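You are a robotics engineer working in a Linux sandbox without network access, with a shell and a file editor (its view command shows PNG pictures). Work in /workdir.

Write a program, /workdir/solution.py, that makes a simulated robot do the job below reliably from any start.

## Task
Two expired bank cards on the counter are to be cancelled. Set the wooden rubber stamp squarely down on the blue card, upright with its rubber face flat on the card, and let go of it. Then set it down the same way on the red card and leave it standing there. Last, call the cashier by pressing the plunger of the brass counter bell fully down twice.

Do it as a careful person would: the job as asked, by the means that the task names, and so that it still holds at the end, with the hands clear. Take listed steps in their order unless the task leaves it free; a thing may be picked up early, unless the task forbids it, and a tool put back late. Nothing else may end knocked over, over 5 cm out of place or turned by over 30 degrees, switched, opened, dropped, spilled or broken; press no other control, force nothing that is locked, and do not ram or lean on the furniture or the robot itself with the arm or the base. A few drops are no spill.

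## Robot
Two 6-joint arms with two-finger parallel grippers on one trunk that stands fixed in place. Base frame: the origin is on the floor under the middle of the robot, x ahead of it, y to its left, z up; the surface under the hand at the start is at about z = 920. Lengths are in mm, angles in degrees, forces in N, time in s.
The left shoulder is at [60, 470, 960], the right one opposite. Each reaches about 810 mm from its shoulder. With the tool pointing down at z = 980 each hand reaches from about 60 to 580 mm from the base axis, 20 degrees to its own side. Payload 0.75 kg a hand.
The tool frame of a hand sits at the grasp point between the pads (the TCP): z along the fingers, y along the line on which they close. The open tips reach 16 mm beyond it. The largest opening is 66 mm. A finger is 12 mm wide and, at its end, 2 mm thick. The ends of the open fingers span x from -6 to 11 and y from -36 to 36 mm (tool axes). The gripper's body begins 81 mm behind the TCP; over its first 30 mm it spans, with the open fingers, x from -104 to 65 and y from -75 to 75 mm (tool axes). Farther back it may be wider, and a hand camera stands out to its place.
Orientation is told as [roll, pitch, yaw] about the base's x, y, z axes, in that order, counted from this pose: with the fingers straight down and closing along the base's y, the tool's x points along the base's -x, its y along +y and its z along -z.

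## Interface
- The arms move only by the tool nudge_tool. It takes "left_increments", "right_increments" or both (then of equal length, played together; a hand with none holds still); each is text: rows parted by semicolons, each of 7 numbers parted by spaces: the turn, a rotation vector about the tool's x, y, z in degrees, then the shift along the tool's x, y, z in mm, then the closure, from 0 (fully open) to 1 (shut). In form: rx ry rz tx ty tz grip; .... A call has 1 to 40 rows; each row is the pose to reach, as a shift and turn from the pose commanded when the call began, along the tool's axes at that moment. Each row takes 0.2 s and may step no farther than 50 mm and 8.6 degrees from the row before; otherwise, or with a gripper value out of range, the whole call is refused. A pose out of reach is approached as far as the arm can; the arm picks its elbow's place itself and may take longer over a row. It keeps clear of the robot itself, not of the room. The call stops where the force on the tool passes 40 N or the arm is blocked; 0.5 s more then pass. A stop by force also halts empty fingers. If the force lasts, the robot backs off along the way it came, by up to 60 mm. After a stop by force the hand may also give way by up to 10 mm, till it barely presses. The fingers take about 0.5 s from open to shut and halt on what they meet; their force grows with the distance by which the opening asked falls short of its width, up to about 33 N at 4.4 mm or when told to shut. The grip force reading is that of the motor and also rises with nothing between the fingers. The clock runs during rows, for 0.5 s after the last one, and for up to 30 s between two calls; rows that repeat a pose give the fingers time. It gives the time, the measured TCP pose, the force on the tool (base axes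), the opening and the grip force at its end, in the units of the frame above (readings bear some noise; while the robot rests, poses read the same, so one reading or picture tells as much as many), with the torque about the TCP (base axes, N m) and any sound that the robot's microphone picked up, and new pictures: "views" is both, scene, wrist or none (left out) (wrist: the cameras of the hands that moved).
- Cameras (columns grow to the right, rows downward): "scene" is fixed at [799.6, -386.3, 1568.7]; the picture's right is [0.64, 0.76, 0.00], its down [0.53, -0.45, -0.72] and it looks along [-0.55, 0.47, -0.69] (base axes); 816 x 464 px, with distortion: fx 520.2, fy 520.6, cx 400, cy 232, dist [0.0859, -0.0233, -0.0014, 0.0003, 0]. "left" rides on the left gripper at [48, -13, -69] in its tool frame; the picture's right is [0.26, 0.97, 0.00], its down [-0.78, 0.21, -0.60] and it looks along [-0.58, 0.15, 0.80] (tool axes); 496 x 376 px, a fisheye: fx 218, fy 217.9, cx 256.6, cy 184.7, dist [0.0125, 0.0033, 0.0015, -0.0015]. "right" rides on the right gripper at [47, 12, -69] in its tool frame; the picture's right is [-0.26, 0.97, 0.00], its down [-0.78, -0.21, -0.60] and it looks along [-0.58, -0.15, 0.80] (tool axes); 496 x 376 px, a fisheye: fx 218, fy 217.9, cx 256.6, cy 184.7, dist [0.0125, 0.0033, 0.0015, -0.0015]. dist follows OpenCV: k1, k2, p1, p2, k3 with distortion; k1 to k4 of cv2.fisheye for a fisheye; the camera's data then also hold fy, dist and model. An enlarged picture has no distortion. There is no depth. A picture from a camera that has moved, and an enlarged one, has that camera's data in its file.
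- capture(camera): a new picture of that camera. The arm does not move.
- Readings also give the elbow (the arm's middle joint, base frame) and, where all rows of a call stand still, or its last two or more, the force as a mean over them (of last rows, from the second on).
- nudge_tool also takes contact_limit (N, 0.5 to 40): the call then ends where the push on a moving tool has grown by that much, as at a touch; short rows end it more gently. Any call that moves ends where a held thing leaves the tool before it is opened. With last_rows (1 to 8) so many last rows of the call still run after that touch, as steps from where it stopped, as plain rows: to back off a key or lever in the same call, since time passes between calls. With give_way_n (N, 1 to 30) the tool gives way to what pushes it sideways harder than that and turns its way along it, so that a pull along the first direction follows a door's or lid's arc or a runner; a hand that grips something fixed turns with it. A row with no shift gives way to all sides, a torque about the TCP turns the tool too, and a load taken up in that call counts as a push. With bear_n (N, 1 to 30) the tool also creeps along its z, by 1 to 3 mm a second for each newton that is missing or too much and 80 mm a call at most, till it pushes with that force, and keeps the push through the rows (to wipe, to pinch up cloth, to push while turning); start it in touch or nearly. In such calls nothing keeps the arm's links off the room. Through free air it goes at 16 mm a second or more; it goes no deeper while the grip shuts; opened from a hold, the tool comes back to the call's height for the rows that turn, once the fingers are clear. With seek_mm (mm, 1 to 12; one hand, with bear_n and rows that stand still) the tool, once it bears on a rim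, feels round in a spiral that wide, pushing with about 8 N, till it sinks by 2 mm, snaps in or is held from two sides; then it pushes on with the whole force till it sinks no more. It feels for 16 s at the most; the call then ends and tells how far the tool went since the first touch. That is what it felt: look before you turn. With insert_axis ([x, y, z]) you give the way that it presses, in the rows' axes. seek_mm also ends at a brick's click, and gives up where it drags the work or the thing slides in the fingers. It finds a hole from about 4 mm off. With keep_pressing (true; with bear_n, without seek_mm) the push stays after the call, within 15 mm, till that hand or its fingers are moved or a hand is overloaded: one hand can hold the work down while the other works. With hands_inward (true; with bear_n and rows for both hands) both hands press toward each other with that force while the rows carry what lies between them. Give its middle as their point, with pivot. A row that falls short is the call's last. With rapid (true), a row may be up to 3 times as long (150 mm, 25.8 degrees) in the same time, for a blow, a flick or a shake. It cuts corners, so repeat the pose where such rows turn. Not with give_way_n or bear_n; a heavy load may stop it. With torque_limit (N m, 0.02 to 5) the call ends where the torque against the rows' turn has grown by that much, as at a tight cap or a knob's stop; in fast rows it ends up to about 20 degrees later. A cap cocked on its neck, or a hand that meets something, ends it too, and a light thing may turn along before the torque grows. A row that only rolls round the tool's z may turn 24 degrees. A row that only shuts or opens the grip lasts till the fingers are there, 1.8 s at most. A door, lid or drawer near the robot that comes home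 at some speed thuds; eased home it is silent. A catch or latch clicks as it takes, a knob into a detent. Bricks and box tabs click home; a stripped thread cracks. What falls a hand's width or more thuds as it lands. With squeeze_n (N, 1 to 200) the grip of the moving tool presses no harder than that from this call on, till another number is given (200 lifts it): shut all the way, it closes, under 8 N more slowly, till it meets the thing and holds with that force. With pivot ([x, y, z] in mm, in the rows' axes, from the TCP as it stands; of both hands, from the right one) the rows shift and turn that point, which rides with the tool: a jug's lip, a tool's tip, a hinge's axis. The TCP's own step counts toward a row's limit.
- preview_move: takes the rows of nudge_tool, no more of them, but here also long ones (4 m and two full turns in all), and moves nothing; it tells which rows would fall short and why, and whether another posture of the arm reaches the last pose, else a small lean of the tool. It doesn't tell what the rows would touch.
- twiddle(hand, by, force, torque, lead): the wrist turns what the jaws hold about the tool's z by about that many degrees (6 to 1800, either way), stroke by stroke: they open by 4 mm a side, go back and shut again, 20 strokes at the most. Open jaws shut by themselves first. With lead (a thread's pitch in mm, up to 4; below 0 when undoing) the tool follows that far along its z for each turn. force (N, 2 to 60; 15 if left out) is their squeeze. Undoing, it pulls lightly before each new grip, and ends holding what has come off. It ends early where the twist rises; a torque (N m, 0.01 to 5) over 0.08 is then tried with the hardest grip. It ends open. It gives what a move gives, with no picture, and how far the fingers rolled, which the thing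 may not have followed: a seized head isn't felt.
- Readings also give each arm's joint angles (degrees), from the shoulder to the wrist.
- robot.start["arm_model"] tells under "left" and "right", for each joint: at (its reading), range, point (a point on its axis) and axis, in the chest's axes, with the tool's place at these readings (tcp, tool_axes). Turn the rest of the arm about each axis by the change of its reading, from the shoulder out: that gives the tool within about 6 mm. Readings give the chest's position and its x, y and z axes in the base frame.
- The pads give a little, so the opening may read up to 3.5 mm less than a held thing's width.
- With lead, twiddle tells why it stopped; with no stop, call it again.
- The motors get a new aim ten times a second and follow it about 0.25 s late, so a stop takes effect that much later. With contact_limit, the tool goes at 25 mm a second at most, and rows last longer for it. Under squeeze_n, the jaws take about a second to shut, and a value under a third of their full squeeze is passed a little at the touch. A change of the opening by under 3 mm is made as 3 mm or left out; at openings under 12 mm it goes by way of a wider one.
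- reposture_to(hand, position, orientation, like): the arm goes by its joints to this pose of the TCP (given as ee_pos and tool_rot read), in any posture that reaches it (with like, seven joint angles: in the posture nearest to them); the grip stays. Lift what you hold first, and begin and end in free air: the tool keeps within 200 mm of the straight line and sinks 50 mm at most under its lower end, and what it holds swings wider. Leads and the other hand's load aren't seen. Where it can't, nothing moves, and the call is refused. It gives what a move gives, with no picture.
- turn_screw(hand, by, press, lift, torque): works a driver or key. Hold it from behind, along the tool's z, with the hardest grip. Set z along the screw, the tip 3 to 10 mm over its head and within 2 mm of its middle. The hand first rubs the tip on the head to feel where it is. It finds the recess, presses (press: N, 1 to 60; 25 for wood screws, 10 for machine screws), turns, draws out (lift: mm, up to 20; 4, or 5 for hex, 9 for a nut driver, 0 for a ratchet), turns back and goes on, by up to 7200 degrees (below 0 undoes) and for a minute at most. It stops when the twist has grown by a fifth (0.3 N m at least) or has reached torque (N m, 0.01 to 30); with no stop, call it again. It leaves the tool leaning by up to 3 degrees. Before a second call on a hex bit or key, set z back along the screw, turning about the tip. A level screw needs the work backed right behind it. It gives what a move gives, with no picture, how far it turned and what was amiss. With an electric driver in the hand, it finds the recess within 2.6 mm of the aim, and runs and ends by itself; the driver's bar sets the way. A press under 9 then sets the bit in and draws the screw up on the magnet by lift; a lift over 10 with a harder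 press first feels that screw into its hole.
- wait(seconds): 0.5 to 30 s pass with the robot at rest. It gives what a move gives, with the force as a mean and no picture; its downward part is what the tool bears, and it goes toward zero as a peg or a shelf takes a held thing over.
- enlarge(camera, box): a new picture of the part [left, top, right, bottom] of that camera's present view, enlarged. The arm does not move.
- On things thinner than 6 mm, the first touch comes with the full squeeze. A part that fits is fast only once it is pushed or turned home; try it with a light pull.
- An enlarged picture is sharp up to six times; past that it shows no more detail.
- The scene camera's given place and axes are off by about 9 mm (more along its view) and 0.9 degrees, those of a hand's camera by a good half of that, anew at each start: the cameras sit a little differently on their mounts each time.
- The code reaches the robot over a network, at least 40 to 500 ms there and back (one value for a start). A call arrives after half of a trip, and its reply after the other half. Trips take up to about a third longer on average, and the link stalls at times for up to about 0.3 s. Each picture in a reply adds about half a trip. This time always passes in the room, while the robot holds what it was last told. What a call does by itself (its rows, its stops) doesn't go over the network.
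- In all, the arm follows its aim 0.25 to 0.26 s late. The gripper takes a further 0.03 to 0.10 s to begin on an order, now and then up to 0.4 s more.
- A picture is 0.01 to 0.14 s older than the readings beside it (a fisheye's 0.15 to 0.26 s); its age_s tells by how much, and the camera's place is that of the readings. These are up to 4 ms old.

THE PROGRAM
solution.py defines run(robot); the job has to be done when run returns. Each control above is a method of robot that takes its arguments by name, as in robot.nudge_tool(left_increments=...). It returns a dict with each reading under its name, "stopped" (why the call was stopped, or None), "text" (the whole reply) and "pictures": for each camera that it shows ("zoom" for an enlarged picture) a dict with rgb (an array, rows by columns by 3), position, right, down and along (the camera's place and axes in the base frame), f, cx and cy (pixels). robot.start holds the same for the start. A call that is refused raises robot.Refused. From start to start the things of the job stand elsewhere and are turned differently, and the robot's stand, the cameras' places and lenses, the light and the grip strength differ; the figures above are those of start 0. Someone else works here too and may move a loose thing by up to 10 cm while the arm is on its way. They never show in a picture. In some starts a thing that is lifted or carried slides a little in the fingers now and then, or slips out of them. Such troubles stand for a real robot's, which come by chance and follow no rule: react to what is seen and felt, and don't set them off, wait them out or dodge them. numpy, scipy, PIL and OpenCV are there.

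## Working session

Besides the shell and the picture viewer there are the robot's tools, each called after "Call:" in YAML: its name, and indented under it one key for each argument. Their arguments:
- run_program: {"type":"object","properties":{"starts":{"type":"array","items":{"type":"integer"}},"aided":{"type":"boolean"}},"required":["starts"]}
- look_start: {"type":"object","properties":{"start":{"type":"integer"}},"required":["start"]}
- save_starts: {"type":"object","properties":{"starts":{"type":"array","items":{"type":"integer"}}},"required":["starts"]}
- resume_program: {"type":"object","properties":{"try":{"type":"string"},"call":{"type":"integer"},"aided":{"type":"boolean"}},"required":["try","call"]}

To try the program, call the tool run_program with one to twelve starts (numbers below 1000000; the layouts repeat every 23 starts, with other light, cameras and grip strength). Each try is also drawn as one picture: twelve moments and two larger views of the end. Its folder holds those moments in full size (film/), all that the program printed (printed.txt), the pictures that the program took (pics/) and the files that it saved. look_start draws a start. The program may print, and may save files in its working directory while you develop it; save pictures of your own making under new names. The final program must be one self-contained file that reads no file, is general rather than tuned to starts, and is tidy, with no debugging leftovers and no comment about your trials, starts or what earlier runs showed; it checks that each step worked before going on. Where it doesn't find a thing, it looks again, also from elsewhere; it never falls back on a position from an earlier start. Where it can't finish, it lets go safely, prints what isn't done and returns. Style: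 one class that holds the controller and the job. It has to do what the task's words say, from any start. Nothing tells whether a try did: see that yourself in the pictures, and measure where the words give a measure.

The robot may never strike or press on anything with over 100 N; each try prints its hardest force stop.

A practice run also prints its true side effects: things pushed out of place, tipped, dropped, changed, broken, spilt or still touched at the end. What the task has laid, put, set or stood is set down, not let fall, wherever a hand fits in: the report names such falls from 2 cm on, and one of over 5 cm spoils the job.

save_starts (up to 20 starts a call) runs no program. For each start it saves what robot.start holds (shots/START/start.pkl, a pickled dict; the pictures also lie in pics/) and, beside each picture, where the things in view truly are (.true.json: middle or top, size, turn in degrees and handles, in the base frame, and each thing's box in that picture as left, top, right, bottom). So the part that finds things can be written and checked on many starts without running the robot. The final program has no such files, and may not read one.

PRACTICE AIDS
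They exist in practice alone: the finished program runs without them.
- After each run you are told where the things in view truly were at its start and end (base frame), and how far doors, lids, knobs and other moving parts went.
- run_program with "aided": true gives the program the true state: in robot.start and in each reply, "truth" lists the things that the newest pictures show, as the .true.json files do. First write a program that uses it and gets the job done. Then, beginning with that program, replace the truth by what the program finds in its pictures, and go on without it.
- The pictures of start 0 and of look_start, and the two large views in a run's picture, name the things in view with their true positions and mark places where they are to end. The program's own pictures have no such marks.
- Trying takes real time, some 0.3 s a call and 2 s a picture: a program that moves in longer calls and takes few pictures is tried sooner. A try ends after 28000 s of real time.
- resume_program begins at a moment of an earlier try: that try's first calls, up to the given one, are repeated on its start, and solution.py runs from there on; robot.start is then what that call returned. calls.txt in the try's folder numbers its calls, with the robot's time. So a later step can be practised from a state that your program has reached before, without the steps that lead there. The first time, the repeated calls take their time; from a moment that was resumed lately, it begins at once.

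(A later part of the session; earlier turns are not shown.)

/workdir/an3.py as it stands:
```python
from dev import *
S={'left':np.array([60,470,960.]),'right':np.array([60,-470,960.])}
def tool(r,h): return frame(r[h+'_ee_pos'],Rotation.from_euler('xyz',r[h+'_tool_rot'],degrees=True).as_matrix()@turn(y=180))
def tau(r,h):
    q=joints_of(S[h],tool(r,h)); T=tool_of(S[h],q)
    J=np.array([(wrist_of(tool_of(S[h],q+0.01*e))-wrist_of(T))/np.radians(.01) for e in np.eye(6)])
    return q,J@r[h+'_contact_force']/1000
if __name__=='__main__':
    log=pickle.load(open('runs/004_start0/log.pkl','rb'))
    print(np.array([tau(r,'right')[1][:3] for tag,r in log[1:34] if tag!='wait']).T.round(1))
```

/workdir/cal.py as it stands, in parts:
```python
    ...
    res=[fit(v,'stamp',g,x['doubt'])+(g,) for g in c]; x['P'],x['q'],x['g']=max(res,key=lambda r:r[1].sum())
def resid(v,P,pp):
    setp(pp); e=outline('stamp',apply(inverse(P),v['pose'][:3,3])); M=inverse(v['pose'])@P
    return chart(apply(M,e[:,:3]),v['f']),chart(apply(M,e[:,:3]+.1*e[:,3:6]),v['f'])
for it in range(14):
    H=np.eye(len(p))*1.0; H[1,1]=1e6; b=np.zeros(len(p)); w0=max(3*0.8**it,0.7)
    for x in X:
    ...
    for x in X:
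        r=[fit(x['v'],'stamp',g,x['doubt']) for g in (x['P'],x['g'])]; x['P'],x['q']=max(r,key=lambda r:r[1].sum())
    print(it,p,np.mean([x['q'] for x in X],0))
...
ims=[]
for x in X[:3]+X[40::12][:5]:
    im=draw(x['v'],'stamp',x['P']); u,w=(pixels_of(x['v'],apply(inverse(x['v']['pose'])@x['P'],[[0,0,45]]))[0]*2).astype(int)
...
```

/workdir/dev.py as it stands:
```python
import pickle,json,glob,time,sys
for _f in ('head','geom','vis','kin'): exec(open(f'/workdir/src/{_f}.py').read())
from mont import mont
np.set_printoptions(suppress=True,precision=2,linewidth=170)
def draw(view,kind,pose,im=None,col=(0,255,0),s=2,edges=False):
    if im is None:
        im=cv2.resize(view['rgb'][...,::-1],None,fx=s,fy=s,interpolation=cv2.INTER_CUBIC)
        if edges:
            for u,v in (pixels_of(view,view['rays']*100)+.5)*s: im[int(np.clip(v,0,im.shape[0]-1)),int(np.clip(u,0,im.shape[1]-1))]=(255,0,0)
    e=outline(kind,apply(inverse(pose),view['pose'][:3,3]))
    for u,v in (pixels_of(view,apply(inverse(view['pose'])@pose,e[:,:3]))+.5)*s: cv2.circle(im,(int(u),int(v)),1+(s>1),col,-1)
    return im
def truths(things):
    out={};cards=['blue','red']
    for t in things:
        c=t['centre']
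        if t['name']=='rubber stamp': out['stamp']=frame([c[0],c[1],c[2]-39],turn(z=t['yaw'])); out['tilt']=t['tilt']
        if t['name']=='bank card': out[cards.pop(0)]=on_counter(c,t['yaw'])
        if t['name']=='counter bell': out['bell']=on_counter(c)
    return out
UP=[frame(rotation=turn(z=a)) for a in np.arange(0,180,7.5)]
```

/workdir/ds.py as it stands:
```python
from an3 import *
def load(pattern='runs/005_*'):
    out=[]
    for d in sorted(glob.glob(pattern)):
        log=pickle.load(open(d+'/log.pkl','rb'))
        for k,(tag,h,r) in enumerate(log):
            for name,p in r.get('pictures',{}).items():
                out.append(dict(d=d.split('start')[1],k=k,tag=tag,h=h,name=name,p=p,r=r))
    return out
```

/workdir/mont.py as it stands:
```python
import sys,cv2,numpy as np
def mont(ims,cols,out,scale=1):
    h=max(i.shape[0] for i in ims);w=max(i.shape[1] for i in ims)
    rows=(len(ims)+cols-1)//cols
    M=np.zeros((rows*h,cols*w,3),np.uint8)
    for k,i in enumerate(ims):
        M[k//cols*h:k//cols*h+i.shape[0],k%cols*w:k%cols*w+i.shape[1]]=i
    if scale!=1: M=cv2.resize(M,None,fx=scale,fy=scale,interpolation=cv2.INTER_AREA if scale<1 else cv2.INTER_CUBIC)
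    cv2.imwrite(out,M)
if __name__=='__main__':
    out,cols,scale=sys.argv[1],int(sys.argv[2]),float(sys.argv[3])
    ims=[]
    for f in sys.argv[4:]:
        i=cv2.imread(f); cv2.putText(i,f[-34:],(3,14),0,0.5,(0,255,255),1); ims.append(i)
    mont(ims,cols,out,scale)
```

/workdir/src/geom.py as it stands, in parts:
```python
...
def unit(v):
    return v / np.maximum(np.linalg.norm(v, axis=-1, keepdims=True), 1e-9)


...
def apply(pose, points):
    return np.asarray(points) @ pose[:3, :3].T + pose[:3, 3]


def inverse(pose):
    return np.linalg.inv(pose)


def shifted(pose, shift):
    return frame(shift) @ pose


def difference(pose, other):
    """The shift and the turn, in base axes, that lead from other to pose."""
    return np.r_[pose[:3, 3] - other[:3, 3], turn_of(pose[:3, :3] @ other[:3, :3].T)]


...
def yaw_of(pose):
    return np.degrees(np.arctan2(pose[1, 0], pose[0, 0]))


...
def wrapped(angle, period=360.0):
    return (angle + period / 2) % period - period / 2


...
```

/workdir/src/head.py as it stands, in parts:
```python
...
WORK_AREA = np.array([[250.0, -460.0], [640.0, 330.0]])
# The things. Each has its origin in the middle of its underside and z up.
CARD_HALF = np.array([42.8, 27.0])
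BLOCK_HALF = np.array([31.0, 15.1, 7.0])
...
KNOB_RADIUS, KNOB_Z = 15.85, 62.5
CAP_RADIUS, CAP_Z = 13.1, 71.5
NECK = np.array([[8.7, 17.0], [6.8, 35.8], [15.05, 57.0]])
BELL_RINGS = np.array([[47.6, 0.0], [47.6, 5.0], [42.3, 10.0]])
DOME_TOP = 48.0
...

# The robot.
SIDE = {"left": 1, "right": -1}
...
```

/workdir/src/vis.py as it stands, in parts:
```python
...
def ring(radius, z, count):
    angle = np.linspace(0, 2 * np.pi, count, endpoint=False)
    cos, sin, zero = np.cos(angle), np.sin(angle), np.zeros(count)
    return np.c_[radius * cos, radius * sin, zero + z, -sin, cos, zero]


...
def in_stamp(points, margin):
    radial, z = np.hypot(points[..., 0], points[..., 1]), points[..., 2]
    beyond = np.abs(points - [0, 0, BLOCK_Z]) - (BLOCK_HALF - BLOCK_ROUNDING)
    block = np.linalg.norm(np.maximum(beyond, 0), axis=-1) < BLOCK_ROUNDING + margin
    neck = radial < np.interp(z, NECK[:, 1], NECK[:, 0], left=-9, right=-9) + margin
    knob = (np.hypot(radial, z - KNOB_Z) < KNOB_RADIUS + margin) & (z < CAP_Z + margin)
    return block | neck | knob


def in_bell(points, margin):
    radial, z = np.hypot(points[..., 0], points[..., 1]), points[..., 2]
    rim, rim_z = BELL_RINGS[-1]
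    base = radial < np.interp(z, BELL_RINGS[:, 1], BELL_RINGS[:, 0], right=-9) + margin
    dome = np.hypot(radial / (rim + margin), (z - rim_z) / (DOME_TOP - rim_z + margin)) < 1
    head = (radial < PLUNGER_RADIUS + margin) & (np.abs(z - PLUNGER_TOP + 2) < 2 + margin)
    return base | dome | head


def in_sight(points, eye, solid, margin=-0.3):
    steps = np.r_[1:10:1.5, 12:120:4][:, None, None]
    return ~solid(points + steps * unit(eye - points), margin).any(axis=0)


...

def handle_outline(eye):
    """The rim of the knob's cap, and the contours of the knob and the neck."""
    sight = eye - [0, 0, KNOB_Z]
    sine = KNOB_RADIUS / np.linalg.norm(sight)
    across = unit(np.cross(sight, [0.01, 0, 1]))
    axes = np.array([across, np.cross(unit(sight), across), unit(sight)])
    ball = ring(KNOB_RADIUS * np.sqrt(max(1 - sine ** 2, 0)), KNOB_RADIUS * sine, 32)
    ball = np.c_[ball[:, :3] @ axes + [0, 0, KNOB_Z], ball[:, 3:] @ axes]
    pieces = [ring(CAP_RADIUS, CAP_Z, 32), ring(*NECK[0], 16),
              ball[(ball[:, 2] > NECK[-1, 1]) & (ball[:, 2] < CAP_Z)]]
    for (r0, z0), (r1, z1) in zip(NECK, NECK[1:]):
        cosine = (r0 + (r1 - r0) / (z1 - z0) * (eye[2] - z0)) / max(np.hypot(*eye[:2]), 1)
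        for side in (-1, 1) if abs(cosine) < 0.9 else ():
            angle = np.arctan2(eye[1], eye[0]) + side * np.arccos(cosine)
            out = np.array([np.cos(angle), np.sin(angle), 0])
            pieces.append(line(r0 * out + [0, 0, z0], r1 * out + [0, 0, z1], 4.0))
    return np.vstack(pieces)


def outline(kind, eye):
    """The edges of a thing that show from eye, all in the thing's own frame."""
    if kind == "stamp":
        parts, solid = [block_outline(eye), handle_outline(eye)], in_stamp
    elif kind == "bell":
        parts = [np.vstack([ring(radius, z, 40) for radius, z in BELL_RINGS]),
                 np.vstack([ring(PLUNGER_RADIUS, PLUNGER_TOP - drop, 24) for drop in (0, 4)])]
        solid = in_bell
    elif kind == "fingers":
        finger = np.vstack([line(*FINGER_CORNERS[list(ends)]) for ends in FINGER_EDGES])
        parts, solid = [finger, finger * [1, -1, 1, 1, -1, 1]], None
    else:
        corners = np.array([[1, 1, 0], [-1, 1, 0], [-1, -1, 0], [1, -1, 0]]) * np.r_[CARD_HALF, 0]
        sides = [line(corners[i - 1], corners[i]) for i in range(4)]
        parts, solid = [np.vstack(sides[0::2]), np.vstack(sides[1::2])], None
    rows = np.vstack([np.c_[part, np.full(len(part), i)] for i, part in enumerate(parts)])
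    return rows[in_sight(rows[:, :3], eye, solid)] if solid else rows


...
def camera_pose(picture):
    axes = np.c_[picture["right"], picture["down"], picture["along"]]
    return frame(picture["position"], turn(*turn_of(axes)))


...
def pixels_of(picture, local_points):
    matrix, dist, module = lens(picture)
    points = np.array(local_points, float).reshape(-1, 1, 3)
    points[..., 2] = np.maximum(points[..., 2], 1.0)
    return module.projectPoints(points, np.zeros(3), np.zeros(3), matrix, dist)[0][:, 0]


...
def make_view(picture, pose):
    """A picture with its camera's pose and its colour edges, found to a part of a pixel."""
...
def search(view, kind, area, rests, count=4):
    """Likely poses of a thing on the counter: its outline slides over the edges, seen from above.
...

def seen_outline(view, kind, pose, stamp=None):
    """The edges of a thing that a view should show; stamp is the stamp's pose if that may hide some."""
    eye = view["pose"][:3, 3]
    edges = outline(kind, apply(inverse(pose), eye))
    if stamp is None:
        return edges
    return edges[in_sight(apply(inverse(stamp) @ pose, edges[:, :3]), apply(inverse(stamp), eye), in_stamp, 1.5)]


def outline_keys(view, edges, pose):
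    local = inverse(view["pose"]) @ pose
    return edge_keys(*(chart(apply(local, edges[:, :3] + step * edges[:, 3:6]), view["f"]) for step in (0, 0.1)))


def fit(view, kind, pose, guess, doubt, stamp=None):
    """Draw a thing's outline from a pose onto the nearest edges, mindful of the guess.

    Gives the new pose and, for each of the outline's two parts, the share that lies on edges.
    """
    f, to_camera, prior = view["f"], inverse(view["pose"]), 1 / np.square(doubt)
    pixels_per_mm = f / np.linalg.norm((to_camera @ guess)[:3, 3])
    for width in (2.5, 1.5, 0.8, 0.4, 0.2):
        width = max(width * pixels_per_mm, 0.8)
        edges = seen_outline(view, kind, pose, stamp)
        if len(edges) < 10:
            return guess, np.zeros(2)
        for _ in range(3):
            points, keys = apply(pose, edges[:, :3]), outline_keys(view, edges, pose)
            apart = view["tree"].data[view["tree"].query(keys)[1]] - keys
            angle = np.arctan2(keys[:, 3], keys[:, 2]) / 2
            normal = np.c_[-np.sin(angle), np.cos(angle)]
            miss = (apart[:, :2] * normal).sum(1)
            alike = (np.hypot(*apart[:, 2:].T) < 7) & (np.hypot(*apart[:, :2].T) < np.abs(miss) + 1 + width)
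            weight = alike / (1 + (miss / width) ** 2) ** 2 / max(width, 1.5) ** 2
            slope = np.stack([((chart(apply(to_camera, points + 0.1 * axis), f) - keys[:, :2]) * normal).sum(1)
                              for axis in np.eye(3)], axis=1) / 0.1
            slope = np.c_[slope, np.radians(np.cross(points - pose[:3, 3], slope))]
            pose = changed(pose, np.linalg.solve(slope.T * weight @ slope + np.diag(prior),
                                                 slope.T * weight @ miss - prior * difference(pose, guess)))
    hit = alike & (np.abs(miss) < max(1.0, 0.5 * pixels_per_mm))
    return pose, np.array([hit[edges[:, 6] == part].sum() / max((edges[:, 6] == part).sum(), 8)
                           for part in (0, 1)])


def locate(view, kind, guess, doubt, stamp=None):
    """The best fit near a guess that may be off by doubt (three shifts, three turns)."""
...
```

```bash
cd /workdir && cat > an5.py <<'E'
from ds import *
D=load()
X=[x for x in D if x['tag']=='bell' and x['name']=='zoom']
ims=[]
for x in X[:12]:
    v=make_view(x['p'],camera_pose(x['p'])); T=x['r']['true']['bell']
    P,q=locate(v,'bell',T,np.array([10,10,8,1,1,.1]) if x['h']=='scene' else np.array([8,8,7,3,3,.1])); print(x['d'],x['h'],difference(P,T),q)
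    im=draw(v,'bell',P,s=1); ims.append(im[:,160:656] if x['h']=='scene' else im)
mont(ims,4,'v/a.png',0.95)
E
python3 an5.py
```

```text
1 scene [-5.7   0.   -0.99  0.62  1.19 -0.  ] [0.67 0.87]
1 left [ 0.63 -1.19 -0.81 -0.13 -1.13 -0.  ] [0.81 0.84]
1 left [-0.09 -1.01 -1.05 -0.18 -1.09  0.  ] [0.81 0.72]
10 scene [-1.22 -1.17  5.21  0.77  0.51  0.  ] [0.56 0.89]
10 left [-6.65 11.43 -2.76  1.04 -0.61  0.  ] [0.22 0.78]
10 left [-5.24  7.06 -4.07 -0.84 -1.   -0.  ] [0.24 0.73]
12 scene [-4.67  0.75  7.41 -0.45  0.8  -0.  ] [0.73 1.  ]
12 left [ 7.18 -2.12 -3.83 -0.48 -0.6  -0.  ] [0.71 0.73]
12 left [ 7.04 -1.88 -4.15 -0.71 -0.57  0.  ] [0.67 0.62]
15 scene [-5.08 -9.5   4.08  0.39  1.33  0.  ] [0.73 0.95]
15 left [ -4.86 -10.25   0.56  -2.93   0.68  -0.  ] [0.79 0.78]
15 left [-3.45 -6.84  0.35 -3.24  0.61  0.  ] [0.66 0.64]
```

View /workdir/v/a.png

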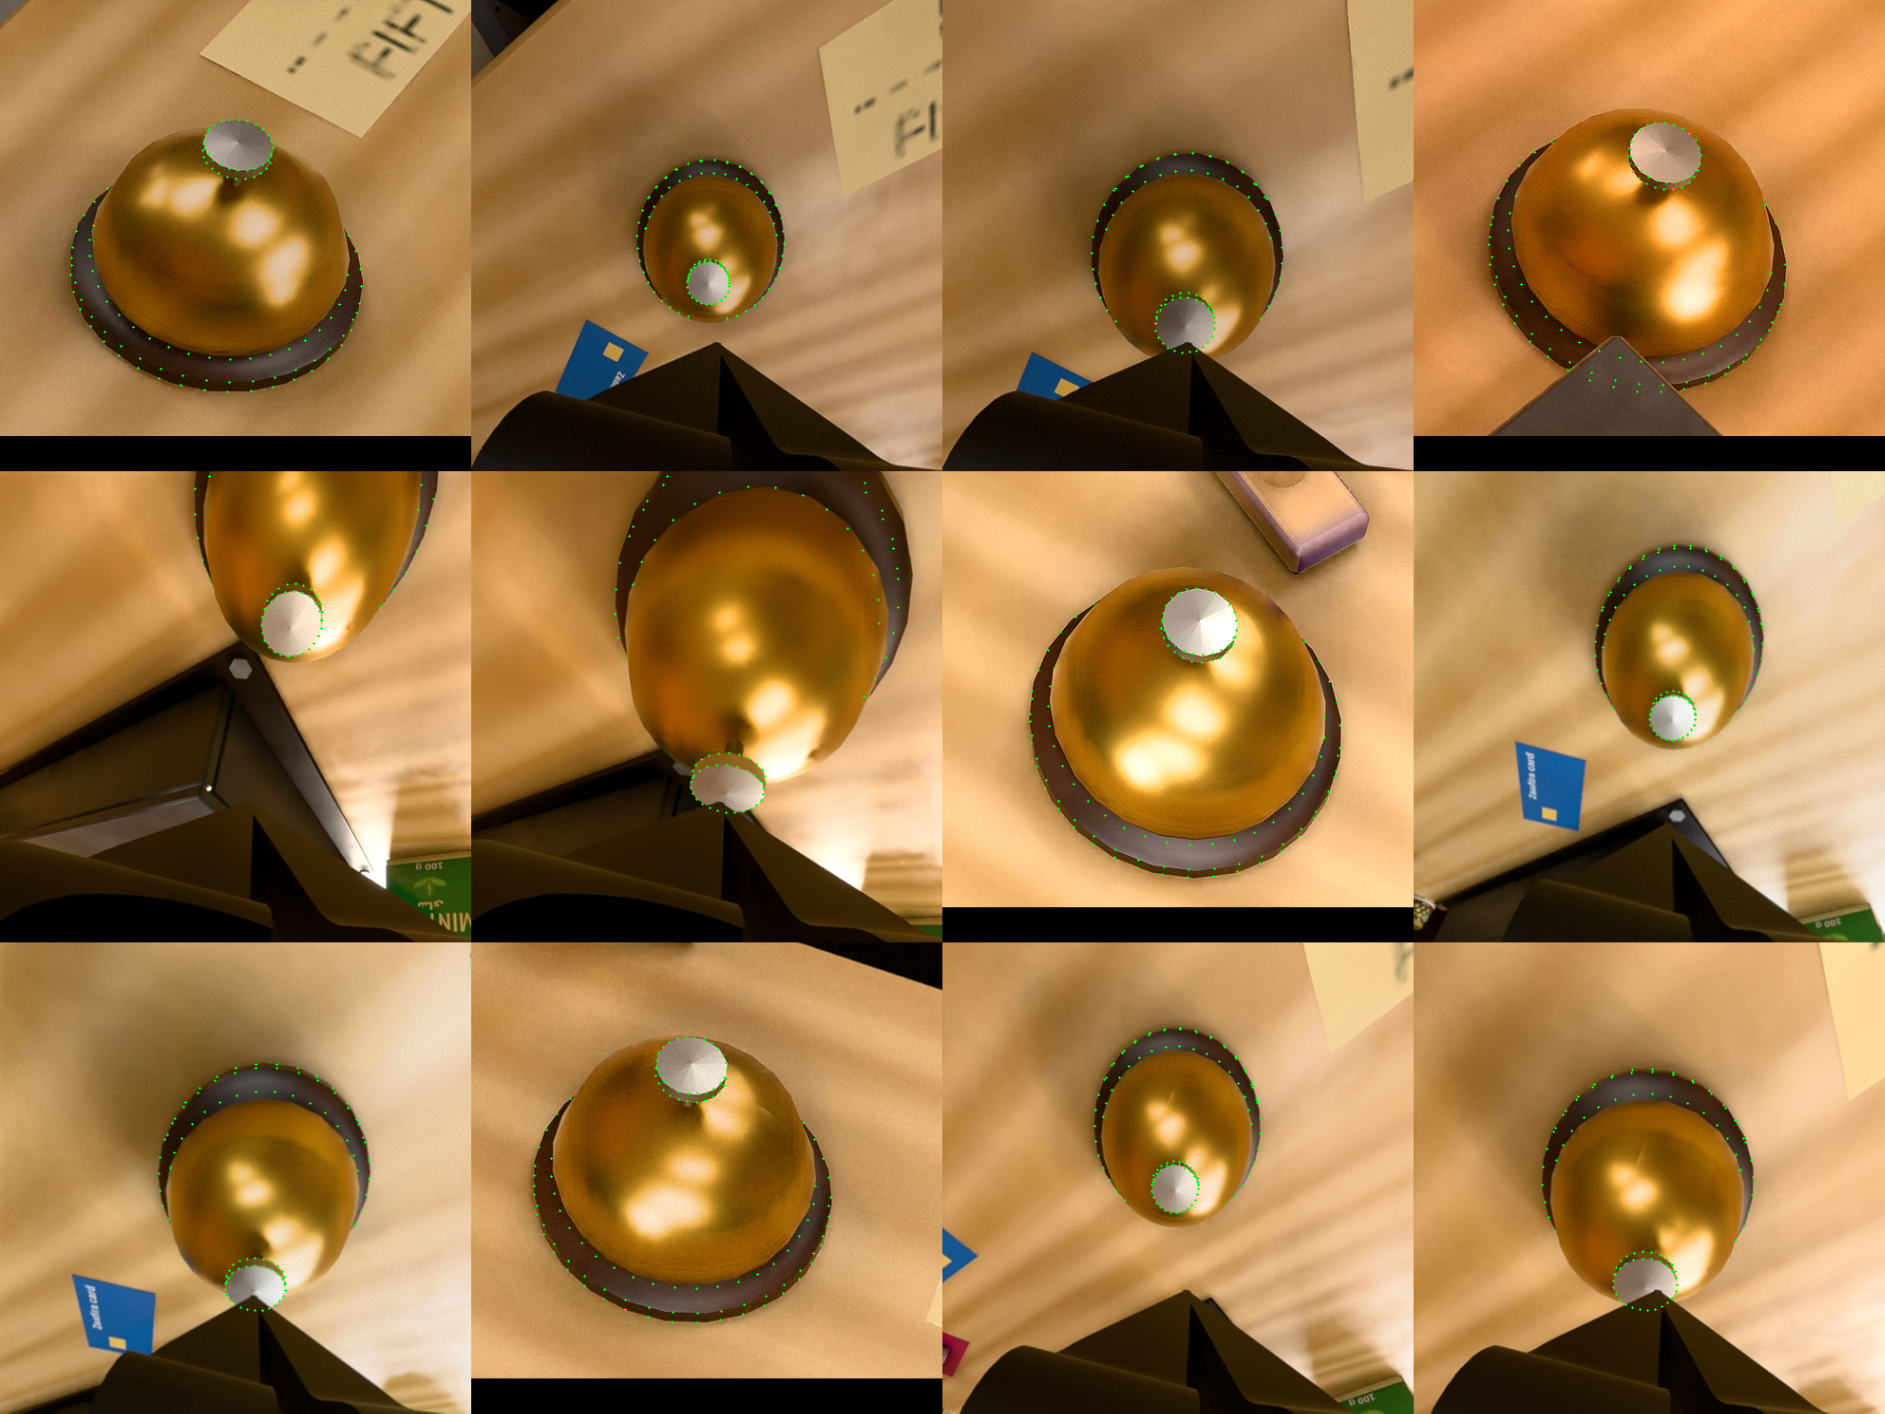

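```bash
cd /workdir && python3 - <<'E'
s=open('src/head.py').read()
a=s.index("BELL_RINGS");b=s.index("# The robot")
s=s[:a]+'''BELL_RINGS = np.array([[47.6, 0.0], [42.3, 12.0]])
DOME_RADIUS, DOME_Z = 42.3, 10.0
PLUNGER_RADIUS, PLUNGER_TOP, PLUNGER_TRAVEL = 10.75, 65.0, 7.0

'''+s[b:]
s=s.replace("CARD_HALF = np.array([42.8, 27.0])","CARD_HALF = np.array([43.0, 27.2])")
open('src/head.py','w').write(s)
s=open('src/vis.py').read()
a=s.index("def in_bell(");b=s.index("def in_sight")
s=s[:a]+'''def in_bell(points, margin):
    radial, z = np.hypot(points[..., 0], points[..., 1]), points[..., 2]
    base = radial < np.interp(z, BELL_RINGS[:, 1], BELL_RINGS[:, 0], right=-99) + margin
    dome = np.hypot(radial, z - DOME_Z) < DOME_RADIUS + margin
    head = (radial < PLUNGER_RADIUS + margin) & (np.abs(z - PLUNGER_TOP + 2) < 2 + margin)
    return base | dome | head


'''+s[b:]
a=s.index("def handle_outline(");b=s.index("    for (r0, z0), (r1, z1)")
s=s[:a]+'''def ball_outline(eye, radius, z, low, high):
    """The contour of a ball on the z axis, between two heights."""
    sight = eye - [0, 0, z]
    sine = radius / np.linalg.norm(sight)
    across = unit(np.cross(sight, [0.01, 0, 1]))
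    axes = np.array([across, np.cross(unit(sight), across), unit(sight)])
    rows = ring(radius * np.sqrt(max(1 - sine ** 2, 0)), radius * sine, 32)
    rows = np.c_[rows[:, :3] @ axes + [0, 0, z], rows[:, 3:] @ axes]
    return rows[(rows[:, 2] > low) & (rows[:, 2] < high)]


def handle_outline(eye):
    """The rims of the knob's cap and of the neck's foot, and the contours of knob and neck."""
    pieces = [ring(CAP_RADIUS, CAP_Z, 32), ring(*NECK[0], 16),
              ball_outline(eye, KNOB_RADIUS, KNOB_Z, NECK[-1, 1], CAP_Z)]
'''+s[b:]
s=s.replace('''        parts = [np.vstack([ring(radius, z, 40) for radius, z in BELL_RINGS]),
                 np.vstack([ring(PLUNGER_RADIUS, PLUNGER_TOP - drop, 24) for drop in (0, 4)])]''','''        dome = ball_outline(eye, DOME_RADIUS, DOME_Z, BELL_RINGS[-1, 1], PLUNGER_TOP)
        parts = [np.vstack([dome] + [ring(radius, z, 40) for radius, z in BELL_RINGS]),
                 ring(PLUNGER_RADIUS, PLUNGER_TOP, 32)]''').replace("left=-9, right=-9","left=-99, right=-99")
open('src/vis.py','w').write(s)
c=open('cal.py').read()
a=c.index("X=[x for");b=c.index("def resid")
c=c[:a]+'''X=[x for x in D if x['tag']=='bell']
def setp(p):
    dev.BELL_RINGS=np.array([[47.6,p[0]],[p[1],p[2]]]); dev.DOME_RADIUS,dev.DOME_Z,dev.PLUNGER_RADIUS,dev.PLUNGER_TOP=p[3:7]
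p=np.array([0,42.3,12,42.3,10,10.75,65]); names=''
for x in X:
    v=x['v']=make_view(x['p'],camera_pose(x['p'])); x['g']=x['r']['true']['bell']
    x['doubt']=np.array([10,10,8,1,1,.1] if x['h']=='scene' else [8,8,8,3,3,.1]); x['P'],x['q']=locate(v,'bell',x['g'],x['doubt'])
'''+c[b:]
c=c.replace("'stamp'","'bell'").replace("H[1,1]=1e6","H[0,0]=1e6").replace("fit(x['v'],'bell',g,x['doubt'])","fit(x['v'],'bell',g,x['g'],x['doubt'])").replace("X[40::12]","X[10::6]")
c=c[:c.index("X.sort")]
open('calb.py','w').write(c)
E
python3 calb.py | tail -10
```

```text
11 [ 0.   41.71 11.22 41.73  6.76 10.76 59.31] [0.74 0.8 ]
12 [ 0.   41.72 11.18 41.75  6.74 10.77 59.13] [0.74 0.8 ]
13 [ 0.   41.72 11.18 41.75  6.75 10.78 59.07] [0.74 0.8 ]

scene [-4.63 -1.09 11.    0.01  0.48 -0.  ] [8.57 7.41 5.32 0.33 0.32 0.  ] [[0.26 0.88]
 [0.38 0.89]
 [0.69 0.95]]
w [-0.85  2.17  5.04  0.48 -0.42 -0.  ] [6.04 5.95 3.52 1.85 1.87 0.  ] [[0.   0.  ]
 [0.16 0.14]
 [0.91 0.83]]
```

```bash
cd /workdir && python3 - <<'E'
s=open('src/head.py').read()
s=s.replace("[[47.6, 0.0], [42.3, 12.0]]","[[47.6, 5.0], [42.3, 12.0]]")
open('src/head.py','w').write(s)
s=open('src/vis.py').read()
a=s.index("        dome = ball_outline(");b=s.index('    elif kind == "fingers"')
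s=s[:a]+'''        parts, solid = [dome_outline(eye), ring(PLUNGER_RADIUS, PLUNGER_TOP, 32)], in_bell
'''+s[b:]
s=s.replace('''def outline(kind, eye):''','''def dome_outline(eye):
    """The contours of the bell's foot and dome, and the rim between them."""
    foot, rim = (ring(radius, z, 40) for radius, z in BELL_RINGS)
    foot[foot[:, :2] @ eye[:2] > BELL_RINGS[0, 0] ** 2, 2] = 0
    return np.vstack([foot, rim, ball_outline(eye, DOME_RADIUS, DOME_Z, BELL_RINGS[1, 1], PLUNGER_TOP)])


def outline(kind, eye):''')
open('src/vis.py','w').write(s)
c=open('calb.py').read()
c=c.replace("H[0,0]=1e6","pass").replace("p=np.array([0,42.3,12,42.3,10,10.75,65])","p=np.array([5,41.8,13,41.8,10,10.75,63])").replace("x['P'],x['q']=max(r,","r+=[locate(x['v'],'bell',x['g'],x['doubt'])] if it==7 else []; x['P'],x['q']=max(r,")
c+="print([(x['d'],x['name'],x['q']) for x in X if x['q'].min()<.6])"
open('calb.py','w').write(c)
E
python3 calb.py | tail -10
```

```text
12 [ 5.28 41.85 15.67 41.88 11.58 10.8  64.11] [0.75 0.81]
13 [ 5.27 41.85 15.68 41.88 11.59 10.8  64.1 ] [0.75 0.81]

scene [-4.91 -0.99  5.41  0.    0.46 -0.  ] [8.47 7.19 5.39 0.33 0.32 0.  ] [[0.32 0.88]
 [0.42 0.89]
 [0.72 0.95]]
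w [-0.69  2.14  0.15  0.58 -0.29  0.  ] [6.19 6.11 3.21 1.86 1.72 0.  ] [[0.   0.  ]
 [0.16 0.25]
 [0.9  0.83]]
[('10', 'left', array([0.35, 0.84])), ('10', 'zoom', array([0.5 , 0.88])), ('19', 'left', array([0., 0.])), ('19', 'zoom', array([0., 0.])), ('2', 'zoom', array([0.32, 0.91])), ('21', 'zoom', array([0.9 , 0.56])), ('6', 'zoom', array([0.55, 1.  ])), ('6', 'left', array([0.52, 0.84])), ('6', 'zoom', array([0.59, 0.94]))]
```

```bash
cd /workdir && python3 - <<'E'
s=open('src/head.py').read()
a=s.index("BELL_RINGS");b=s.index("# The robot")
s=s[:a]+'''BELL_RINGS = np.array([[47.6, 5.3], [41.85, 15.7]])
DOME_RADIUS, DOME_Z = 41.9, 11.6
PLUNGER_RADIUS, PLUNGER_TOP, PLUNGER_TRAVEL = 10.8, 64.2, 7.0

'''+s[b:]
open('src/head.py','w').write(s)
E
cat > t4.py <<'E'
from ds import *
from multiprocessing import Pool
G=np.array([(x,y,0) for x in np.linspace(-38,38,12) for y in np.linspace(-22,22,8)])
def colour(v,P):
    uv=pixels_of(v,apply(inverse(v['pose'])@P,G)).astype(np.float32)
    lab=cv2.remap(v['lab'],uv[None],None,cv2.INTER_LINEAR)[0]
    return np.r_[np.median(lab,0),np.percentile(lab[:,1],85),np.percentile(lab[:,2],15)]
def one(i):
    r=pickle.load(open(f'shots/{i}/start.pkl','rb')); T=truths(json.load(open(f'shots/{i}/pics/000_scene.true.json'))['things']); out=[]
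    for cam in('scene','left','right'):
        p=r['pictures'][cam]; v=make_view(p,camera_pose(p))
        for kind,names,rests in(('stamp',['stamp'],UP),('bell',['bell'],UP[:1]),('card',['blue','red'],UP)):
            t=time.time(); c=search(v,kind,WORK_AREA,rests,8); t=time.time()-t
            for n in names:
                if n not in T: continue
                d=[np.linalg.norm(g[:2,3]-T[n][:2,3]) for g in c]; k=next((k for k in range(8) if d[k]<32 and (kind=='bell' or abs(wrapped(yaw_of(c[k])-yaw_of(T[n]),180))<15)),9)
                out.append((i,cam,n,k,t,colour(v,c[k]) if k<9 and kind=='card' else None))
    return out
R=sum(Pool(2).map(one,range(40)),[])
for cam in('scene','left','right'):
    for n in('stamp','bell','blue','red'): print(cam,n.ljust(6),''.join(str(r[3]) for r in R if r[1:3]==(cam,n)),np.max([r[4] for r in R if r[1:3]==(cam,n)]).round(1))
B=sorted([r for r in R if r[2]=='blue' and r[3]<9],key=lambda r:-r[5][4])[:7]+sorted([r for r in R if r[2]=='blue' and r[3]<9],key=lambda r:-r[5][3])[:3]+sorted([r for r in R if r[2]=='red' and r[3]<9],key=lambda r:r[5][3])[:6]+sorted([r for r in R if r[2]=='red' and r[3]<9],key=lambda r:r[5][4])[:3]
for r in B: print(r[:4],r[5].round(0))
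E
time python3 t4.py
```

```text
scene stamp  0000000000000000000000000090009000000000 1.2
scene bell   000000000000000000000000009000100000000 0.1
scene blue   0010011010001011101090110111101110110119 0.6
scene red    1101100101110100010901001000010001001009 0.6
left stamp  0000909000000900090900900009190000009009 3.8
left bell   000090000000090009090090000900000002000 0.3
left blue   9090999999099900999999999199999990999009 1.1
left red    9309909990190991999990990299999901999999 1.1
right stamp  0999000099090000100990909900900900990099 2.1
right bell   099690009199090339099093999199099999099 0.2
right blue   1992999101119111009109969199191911006090 0.7
right red    6910002040009000112910010000000500660101 0.7
(10, 'scene', 'blue', 0) [84.  6.  2.  7. -0.]
(25, 'right', 'blue', 1) [63.  6.  3. 10. -6.]
(25, 'scene', 'blue', 1) [94.  3. -7.  3. -8.]
(28, 'scene', 'blue', 1) [ 97.  -0.  -2.   0. -10.]
(33, 'right', 'blue', 1) [ 94.   1.  -4.   2. -10.]
(10, 'right', 'blue', 1) [ 99.   0.  -0.   1. -15.]
(0, 'scene', 'blue', 0) [ 78.   1.  -8.   1. -16.]
(25, 'right', 'blue', 1) [63.  6.  3. 10. -6.]
(23, 'right', 'blue', 6) [ 17.   5.  11.   8. -17.]
(36, 'right', 'blue', 6) [ 39.   2. -27.   7. -36.]
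(8, 'right', 'red', 4) [67. 13. 36. 14. 35.]
(6, 'scene', 'red', 0) [92.  7.  0. 14. -1.]
(31, 'right', 'red', 5) [84. 11. 38. 14. 30.]
(33, 'scene', 'red', 1) [79. 16.  9. 16.  9.]
(32, 'scene', 'red', 0) [84. 14.  8. 18.  7.]
(0, 'scene', 'red', 1) [80. 16.  7. 19.  7.]
(36, 'scene', 'red', 1) [86. 14. -0. 22. -1.]
(6, 'scene', 'red', 0) [92.  7.  0. 14. -1.]
(7, 'scene', 'red', 1) [22. 38.  4. 41.  2.]
real	2m24.116s
user	4m37.701s
sys	0m2.138s
```

```bash
cd /workdir && python3 - <<'E'
s=open('src/vis.py').read()
a=s.index("def seen_outline(");b=s.index("def outline_keys")
s=s[:a]+'''def in_picture(view, points):
    pixels = pixels_of(view, apply(inverse(view["pose"]), points))
    return ((pixels > 2) & (pixels < np.subtract(view["rgb"].shape[1::-1], 3))).all(1)


def seen_outline(view, kind, pose, stamp=None):
    """The edges of a thing that a view should show; stamp is the stamp's pose if that may hide some."""
    eye = view["pose"][:3, 3]
    edges = outline(kind, apply(inverse(pose), eye))
    points = apply(pose, edges[:, :3])
    shown = in_picture(view, points) if len(edges) else np.zeros(0, bool)
    if stamp is not None:
        shown &= in_sight(apply(inverse(stamp), points), apply(inverse(stamp), eye), in_stamp, 1.5)
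    return edges[shown]


'''+s[b:]
s=s.replace("max((edges[:, 6] == part).sum(), 8)","max((edges[:, 6] == part).sum(), 20)")
open('src/vis.py','w').write(s)
E
cat > t5.py <<'E'
from ds import *
from multiprocessing import Pool
D=load()
def one(i):
    x,z=D[i],D[i+1]; T=x['r']['true']; kind='bell' if x['tag']=='bell' else 'stamp'; res=[]
    c=min(('blue','red'),key=lambda c:np.linalg.norm(T[c][:2,3]-T['stamp'][:2,3])); rng=np.random.default_rng(i)
    for y in(x,z):
        v=make_view(y['p'],camera_pose(y['p'])); d=np.array([8,8,7,3,3,4.]); P,q=locate(v,kind,T[kind],d); C,qc=P,np.ones(2)*np.nan
        off=np.r_[unit(rng.normal(size=2))*50,0]; qf=locate(v,kind,shifted(T[kind],off),d); qf=qf[1]*(np.linalg.norm(difference(qf[0],P)[:3])>4); qcf=np.zeros(2)
        if kind=='stamp' and np.linalg.norm(T[c][:2,3]-T['stamp'][:2,3])<30:
            C,qc=locate(v,'card',shifted(T[c],P[:3,3]-T['stamp'][:3,3]),d,P); F,qcf=locate(v,'card',shifted(C,off),d,P); qcf=qcf*(np.linalg.norm(difference(F,C)[:3])>4)
        res.append((P,q,C,qc,qf,qcf))
    return x['d'],x['tag'],res
R=Pool(2).map(one,[i for i,x in enumerate(D) if x['name']==x['h'] and x['tag']!='home'])
for grp in('stamp','held','on','bell'):
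    Y=[r for r in R if r[1].startswith(grp)]
    E=np.array([np.r_[difference(a[0],b[0]),difference(a[2],b[2])] for _,_,(a,b) in Y])
    print(grp,len(Y),'|d| 50/90',np.percentile(np.abs(E),50,axis=0).round(1),np.percentile(np.abs(E),90,axis=0).round(1))
    for k in(0,1): print('   q10',np.percentile([np.r_[r[2][k][1],r[2][k][3]] for r in Y],10,axis=0),'false',max((r[2][k][4] for r in Y),key=min),max((r[2][k][5] for r in Y),key=min))
    for r,e in zip(Y,E):
        if np.abs(e).max()>3.5: print('   ',r[0],r[1],e.round(0),[np.r_[a[1],a[3]] for a in r[2]])
E
time python3 t5.py
```

```text
stamp 20 |d| 50/90 [0.3 0.5 0.7 0.2 0.2 0.4 0.2 0.4 0.5 0.3 0.3 0.2] [1.  1.  1.5 0.5 0.6 0.6 0.7 1.  1.5 0.7 0.9 0.6]
   q10 [0.42 0.59  nan  nan] false [0.41 0.22] [0.39 0.57]
   q10 [0.74 0.71  nan  nan] false [0.15 0.17] [0.14 0.47]
    19 stamp [ 5.  5. -3.  3. -3. -1.  5.  5. -3.  3. -3. -1.] [array([0.79, 0.49,  nan,  nan]), array([0.74, 0.73,  nan,  nan])]
held 20 |d| 50/90 [0.2 0.1 0.3 0.1 0.1 0.3 0.2 0.2 0.4 0.4 0.5 0.1] [0.3 0.4 1.3 0.5 0.5 0.8 1.3 0.4 0.9 1.1 1.2 0.3]
   q10 [0.65 0.48 0.25 0.92] false [0.22 0.28] [0.3  0.96]
   q10 [0.79 0.59 0.84 0.96] false [0.35 0.25] [0.25 0.6 ]
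    3 held blue [ 2.  1. -4. -0.  1. -2.  0. -0. -1.  0.  0.  0.] [array([0.59, 0.24, 0.45, 0.96]), array([0.74, 0.31, 0.75, 0.97])]
    6 held blue [-0.  0. -0.  0.  0.  1.  8.  4. -0.  1. -0. -0.] [array([0.84, 0.63, 0.2 , 0.92]), array([0.82, 0.71, 1.  , 1.  ])]
on 20 |d| 50/90 [0.3 0.3 0.2 0.2 0.1 0.4 0.3 0.2 0.5 0.4 0.4 0.1] [0.8 0.6 1.  0.3 0.4 0.8 0.5 0.5 0.9 1.1 1.4 0.3]
   q10 [0.57 0.64 0.86 0.85] false [0.3  0.23] [0.42 0.43]
   q10 [0.72 0.67 0.96 0.95] false [0.25 0.23] [0.24 0.49]
bell 10 |d| 50/90 [0.3 0.3 0.3 0.  0.1 0.  0.3 0.3 0.3 0.  0.1 0. ] [0.5 0.8 0.5 0.1 0.2 0.  0.5 0.8 0.5 0.1 0.2 0. ]
   q10 [0.63 0.59  nan  nan] false [0.18 0.12] [0. 0.]
   q10 [0.76 0.76  nan  nan] false [0.1  0.19] [0. 0.]
real	0m43.588s
user	1m24.494s
sys	0m0.702s
```

```bash
cd /workdir && cat > t6.py <<'E'
from ds import *
E=[]
for d in sorted(glob.glob('runs/005_*')):
    log=pickle.load(open(d+'/log.pkl','rb')); s=log[0][2]; M={h:inverse(tool(s,h))@camera_pose(s['pictures'][h]) for h in SIDE}
    for tag,h,r in log:
        if h in SIDE and 'zoom' in r['pictures']: E.append(difference(camera_pose(r['pictures']['zoom'])@inverse(M[h]),tool(r,h))); p=r['pictures']['zoom']
        if h=='scene': e=difference(camera_pose(r['pictures']['zoom']),camera_pose(s['pictures']['scene'])); assert abs(e).max()<.01
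print(np.percentile(np.abs(E),[50,95,100],axis=0)); print({k:v for k,v in p.items() if k!='rgb'})
log=pickle.load(open('runs/004_start0/log.pkl','rb'))
for tag,r in log:
    if 'click' in r['text']: print(r['text'][-330:], [k for k in r]); break
log=pickle.load(open('runs/005_start19/log.pkl','rb'))
print({r['stopped'] for t,h,r in log})
E
python3 t6.py; ls runs/005_start19 runs/005_start19/film
```

```text
[[0.16 0.14 0.13 0.04 0.04 0.03]
 [0.45 0.44 0.43 0.11 0.11 0.09]
 [0.71 1.1  1.43 0.19 0.14 0.13]]
{'position': array([ 443.6,  194.8, 1070. ]), 'right': array([ 0.34,  0.94, -0.06]), 'down': array([ 0.62, -0.18,  0.76]), 'along': array([ 0.7 , -0.29, -0.65]), 'f': 330.8, 'cx': 249.5, 'cy': 426.9, 'age_s': 0.188}
-0.19, 0.05]
right_finger_gap: 65.9
right_grasp_force: 0.1
right_joint angles: [48.8, -4.8, 0.0, 89.3, -1.4, 86.2, 8.9]
right_elbow: [83.1, -444.0, 1264.2]
left joints allow a turn about the tool's z of: [170.0, -170.0]
chest position: [0.0, 0.0, 960.0]
chest axes: [[1.0, 0.0, 0.0], [0.0, 1.0, 0.0], [0.0, 0.0, 1.0]]
heard: click ['stopped', 'text', 'time_s', 'left_ee_pos', 'left_tool_rot', 'left_contact_force', 'left_wrist_torque', 'left_finger_gap', 'left_grasp_force', 'left_joint angles', 'left_elbow', 'right_ee_pos', 'right_tool_rot', 'right_contact_force', 'right_wrist_torque', 'right_finger_gap', 'right_grasp_force', 'right_joint angles', 'right_elbow', 'chest position', 'chest axes', 'truth', 'pictures', 'arm_model', "right joints allow a turn about the tool's z of", 'left_mean force', 'right_mean force', "left joints allow a turn about the tool's z of", 'heard']
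{None, 'stopped in row 5 (left hand): the force on the tool passed its limit at 44 N (the readings are from after the stop); the commanded pose is now the measured one', 'stopped in row 4 (left hand): the force on the tool passed its limit at 48 N (the readings are from after the stop); the commanded pose is now the measured one'}
runs/005_start19:
calls.txt
film
film.png
log.pkl
pics
printed.txt
solution.py

runs/005_start19/film:
00_0s.png
01_3s.png
02_13s.png
03_19s.png
04_34s.png
05_40s.png
06_52s.png
07_59s.png
08_71s.png
09_77s.png
10_94s.png
11_95s.png
```

```bash
cd /workdir && python3 mont.py v/a.png 3 0.75 runs/005_start19/film/0[0-2]*.png; python3 - <<'E'
import pickle,json,numpy as np
for i in range(23):
    r=pickle.load(open(f'/workdir/shots/{i}/start.pkl','rb')); th=json.load(open(f'/workdir/shots/{i}/pics/000_scene.true.json'))['things']
    if abs(r['left_ee_pos'][1])>250 or abs(r['right_ee_pos'][1])>250: print(i,r['left_ee_pos'],r['right_ee_pos'],[t['centre'][:2] for t in th if 'note' in t['name']])
E
head -8 /workdir/runs/005_start19/printed.txt | cut -c1-200
```

```text
4 [284.7, 551.3, 1037.3] [289.5, -302.7, 1141.8] [[400.0, 170.0]]
13 [298.6, 470.0, 1036.4] [282.9, -213.4, 1141.3] [[450.0, 170.0]]
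17 [292.8, 410.5, 1157.6] [312.7, -168.0, 1141.2] [[400.0, 220.0], [630.0, 270.0]]
19 [285.0, 551.0, 1037.1] [289.8, -204.4, 1141.5] [[400.0, 170.0]]
22 [293.1, 411.3, 1157.8] [281.7, -215.5, 1141.6] [[400.0, 220.0], [630.0, 270.0]]
back left 2.0 [ 214.7  551.7 1090.1] err [-0.3  0.7 -9.9 -0.8  3.1 -0.5] lag [ 7.1 22.1 13.5 -0.  -1.6  1.4] F [8.5, -0.1, -20.8] gap 65.9 stamp [456. -78. 920.] -139 0  
home left 3.4 [ 213.6  549.  1091.9] err [ -1.4 199.  -18.1   5.6  12.9  38.3] lag [622.2  38.5  14.8  26.2  86.8 243.8] F [-3.9, -2.8, -2.7] gap 65.9 stamp [456. -78. 920.] -139 0 stopped in row 4 (l
back right 5.3 [ 216.8 -203.9 1138.8] err [ 1.8  0.8 -2.7 -0.6  0.2  0. ] lag [ 2.7 10.6  5.1  0.   4.2  3.4] F [8.8, 13.2, 10.6] gap 65.9 stamp [456. -78. 920.] -139 0  
home right 8.1 [ 214.7 -352.8 1110.9] err [-0.3 -2.8  0.9  0.9 -0.5 -0. ] lag [-11.4  -4.6  -0.3   8.2  -1.4  -9.6] F [4.8, 6.0, 9.4] gap 65.9 stamp [456. -78. 920.] -139 0  
PLAN blue (np.float64(1.8574687375818029), 'right', 200, 20, 180)
hover right 13.1 [ 439.1 -103.9 1069.6] err [-1.6  1.6 -1.9 -0.4  0.5  0.1] lag [-1.   0.2 -0.8  1.5  9.7  4.1] F [-16.0, -14.9, -9.1] gap 56.0 stamp [456. -78. 920.] -139 0  
pre right 15.2 [ 449.   -90.5 1027. ] err [ 0.5  1.  -0.3 -0.1  0.  -0.2] lag [0.5 2.  8.4 0.  5.  5. ] F [3.3, 1.2, 8.0] gap 56.0 stamp [456. -78. 920.] -139 0  
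pre right 16.4 [ 448.6  -90.2 1023.2] err [-0.3  0.7 -2.2 -0.   0.   0.1] lag [ 0.   5.4  0.9  1.2 -0.8  0.9] F [9.9, 9.5, 7.0] gap 56.0 stamp [456. -78. 920.] -139 0  
```

View /workdir/v/a.png

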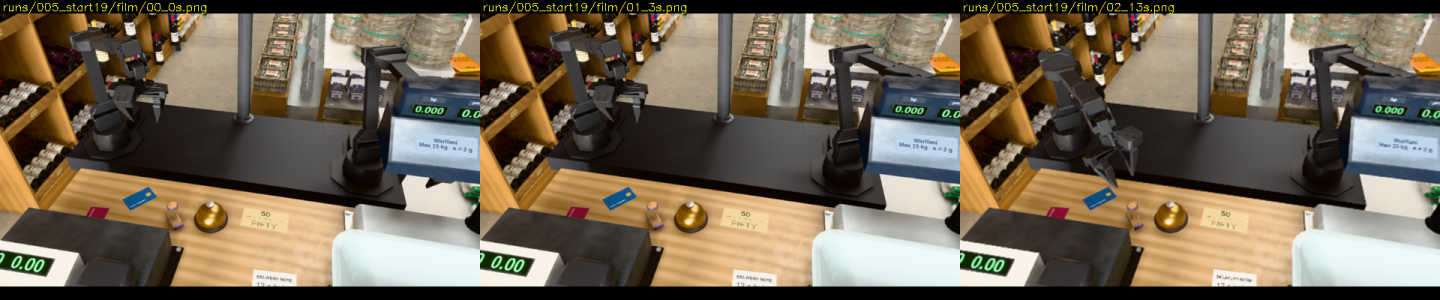

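```bash
cd /workdir && python3 mont.py v/a.png 3 0.78 shots/{4,27,13,36,17,22}/pics/000_scene.png shots/{4,13,17}/pics/000_left.png
```

```text
(no output)
```

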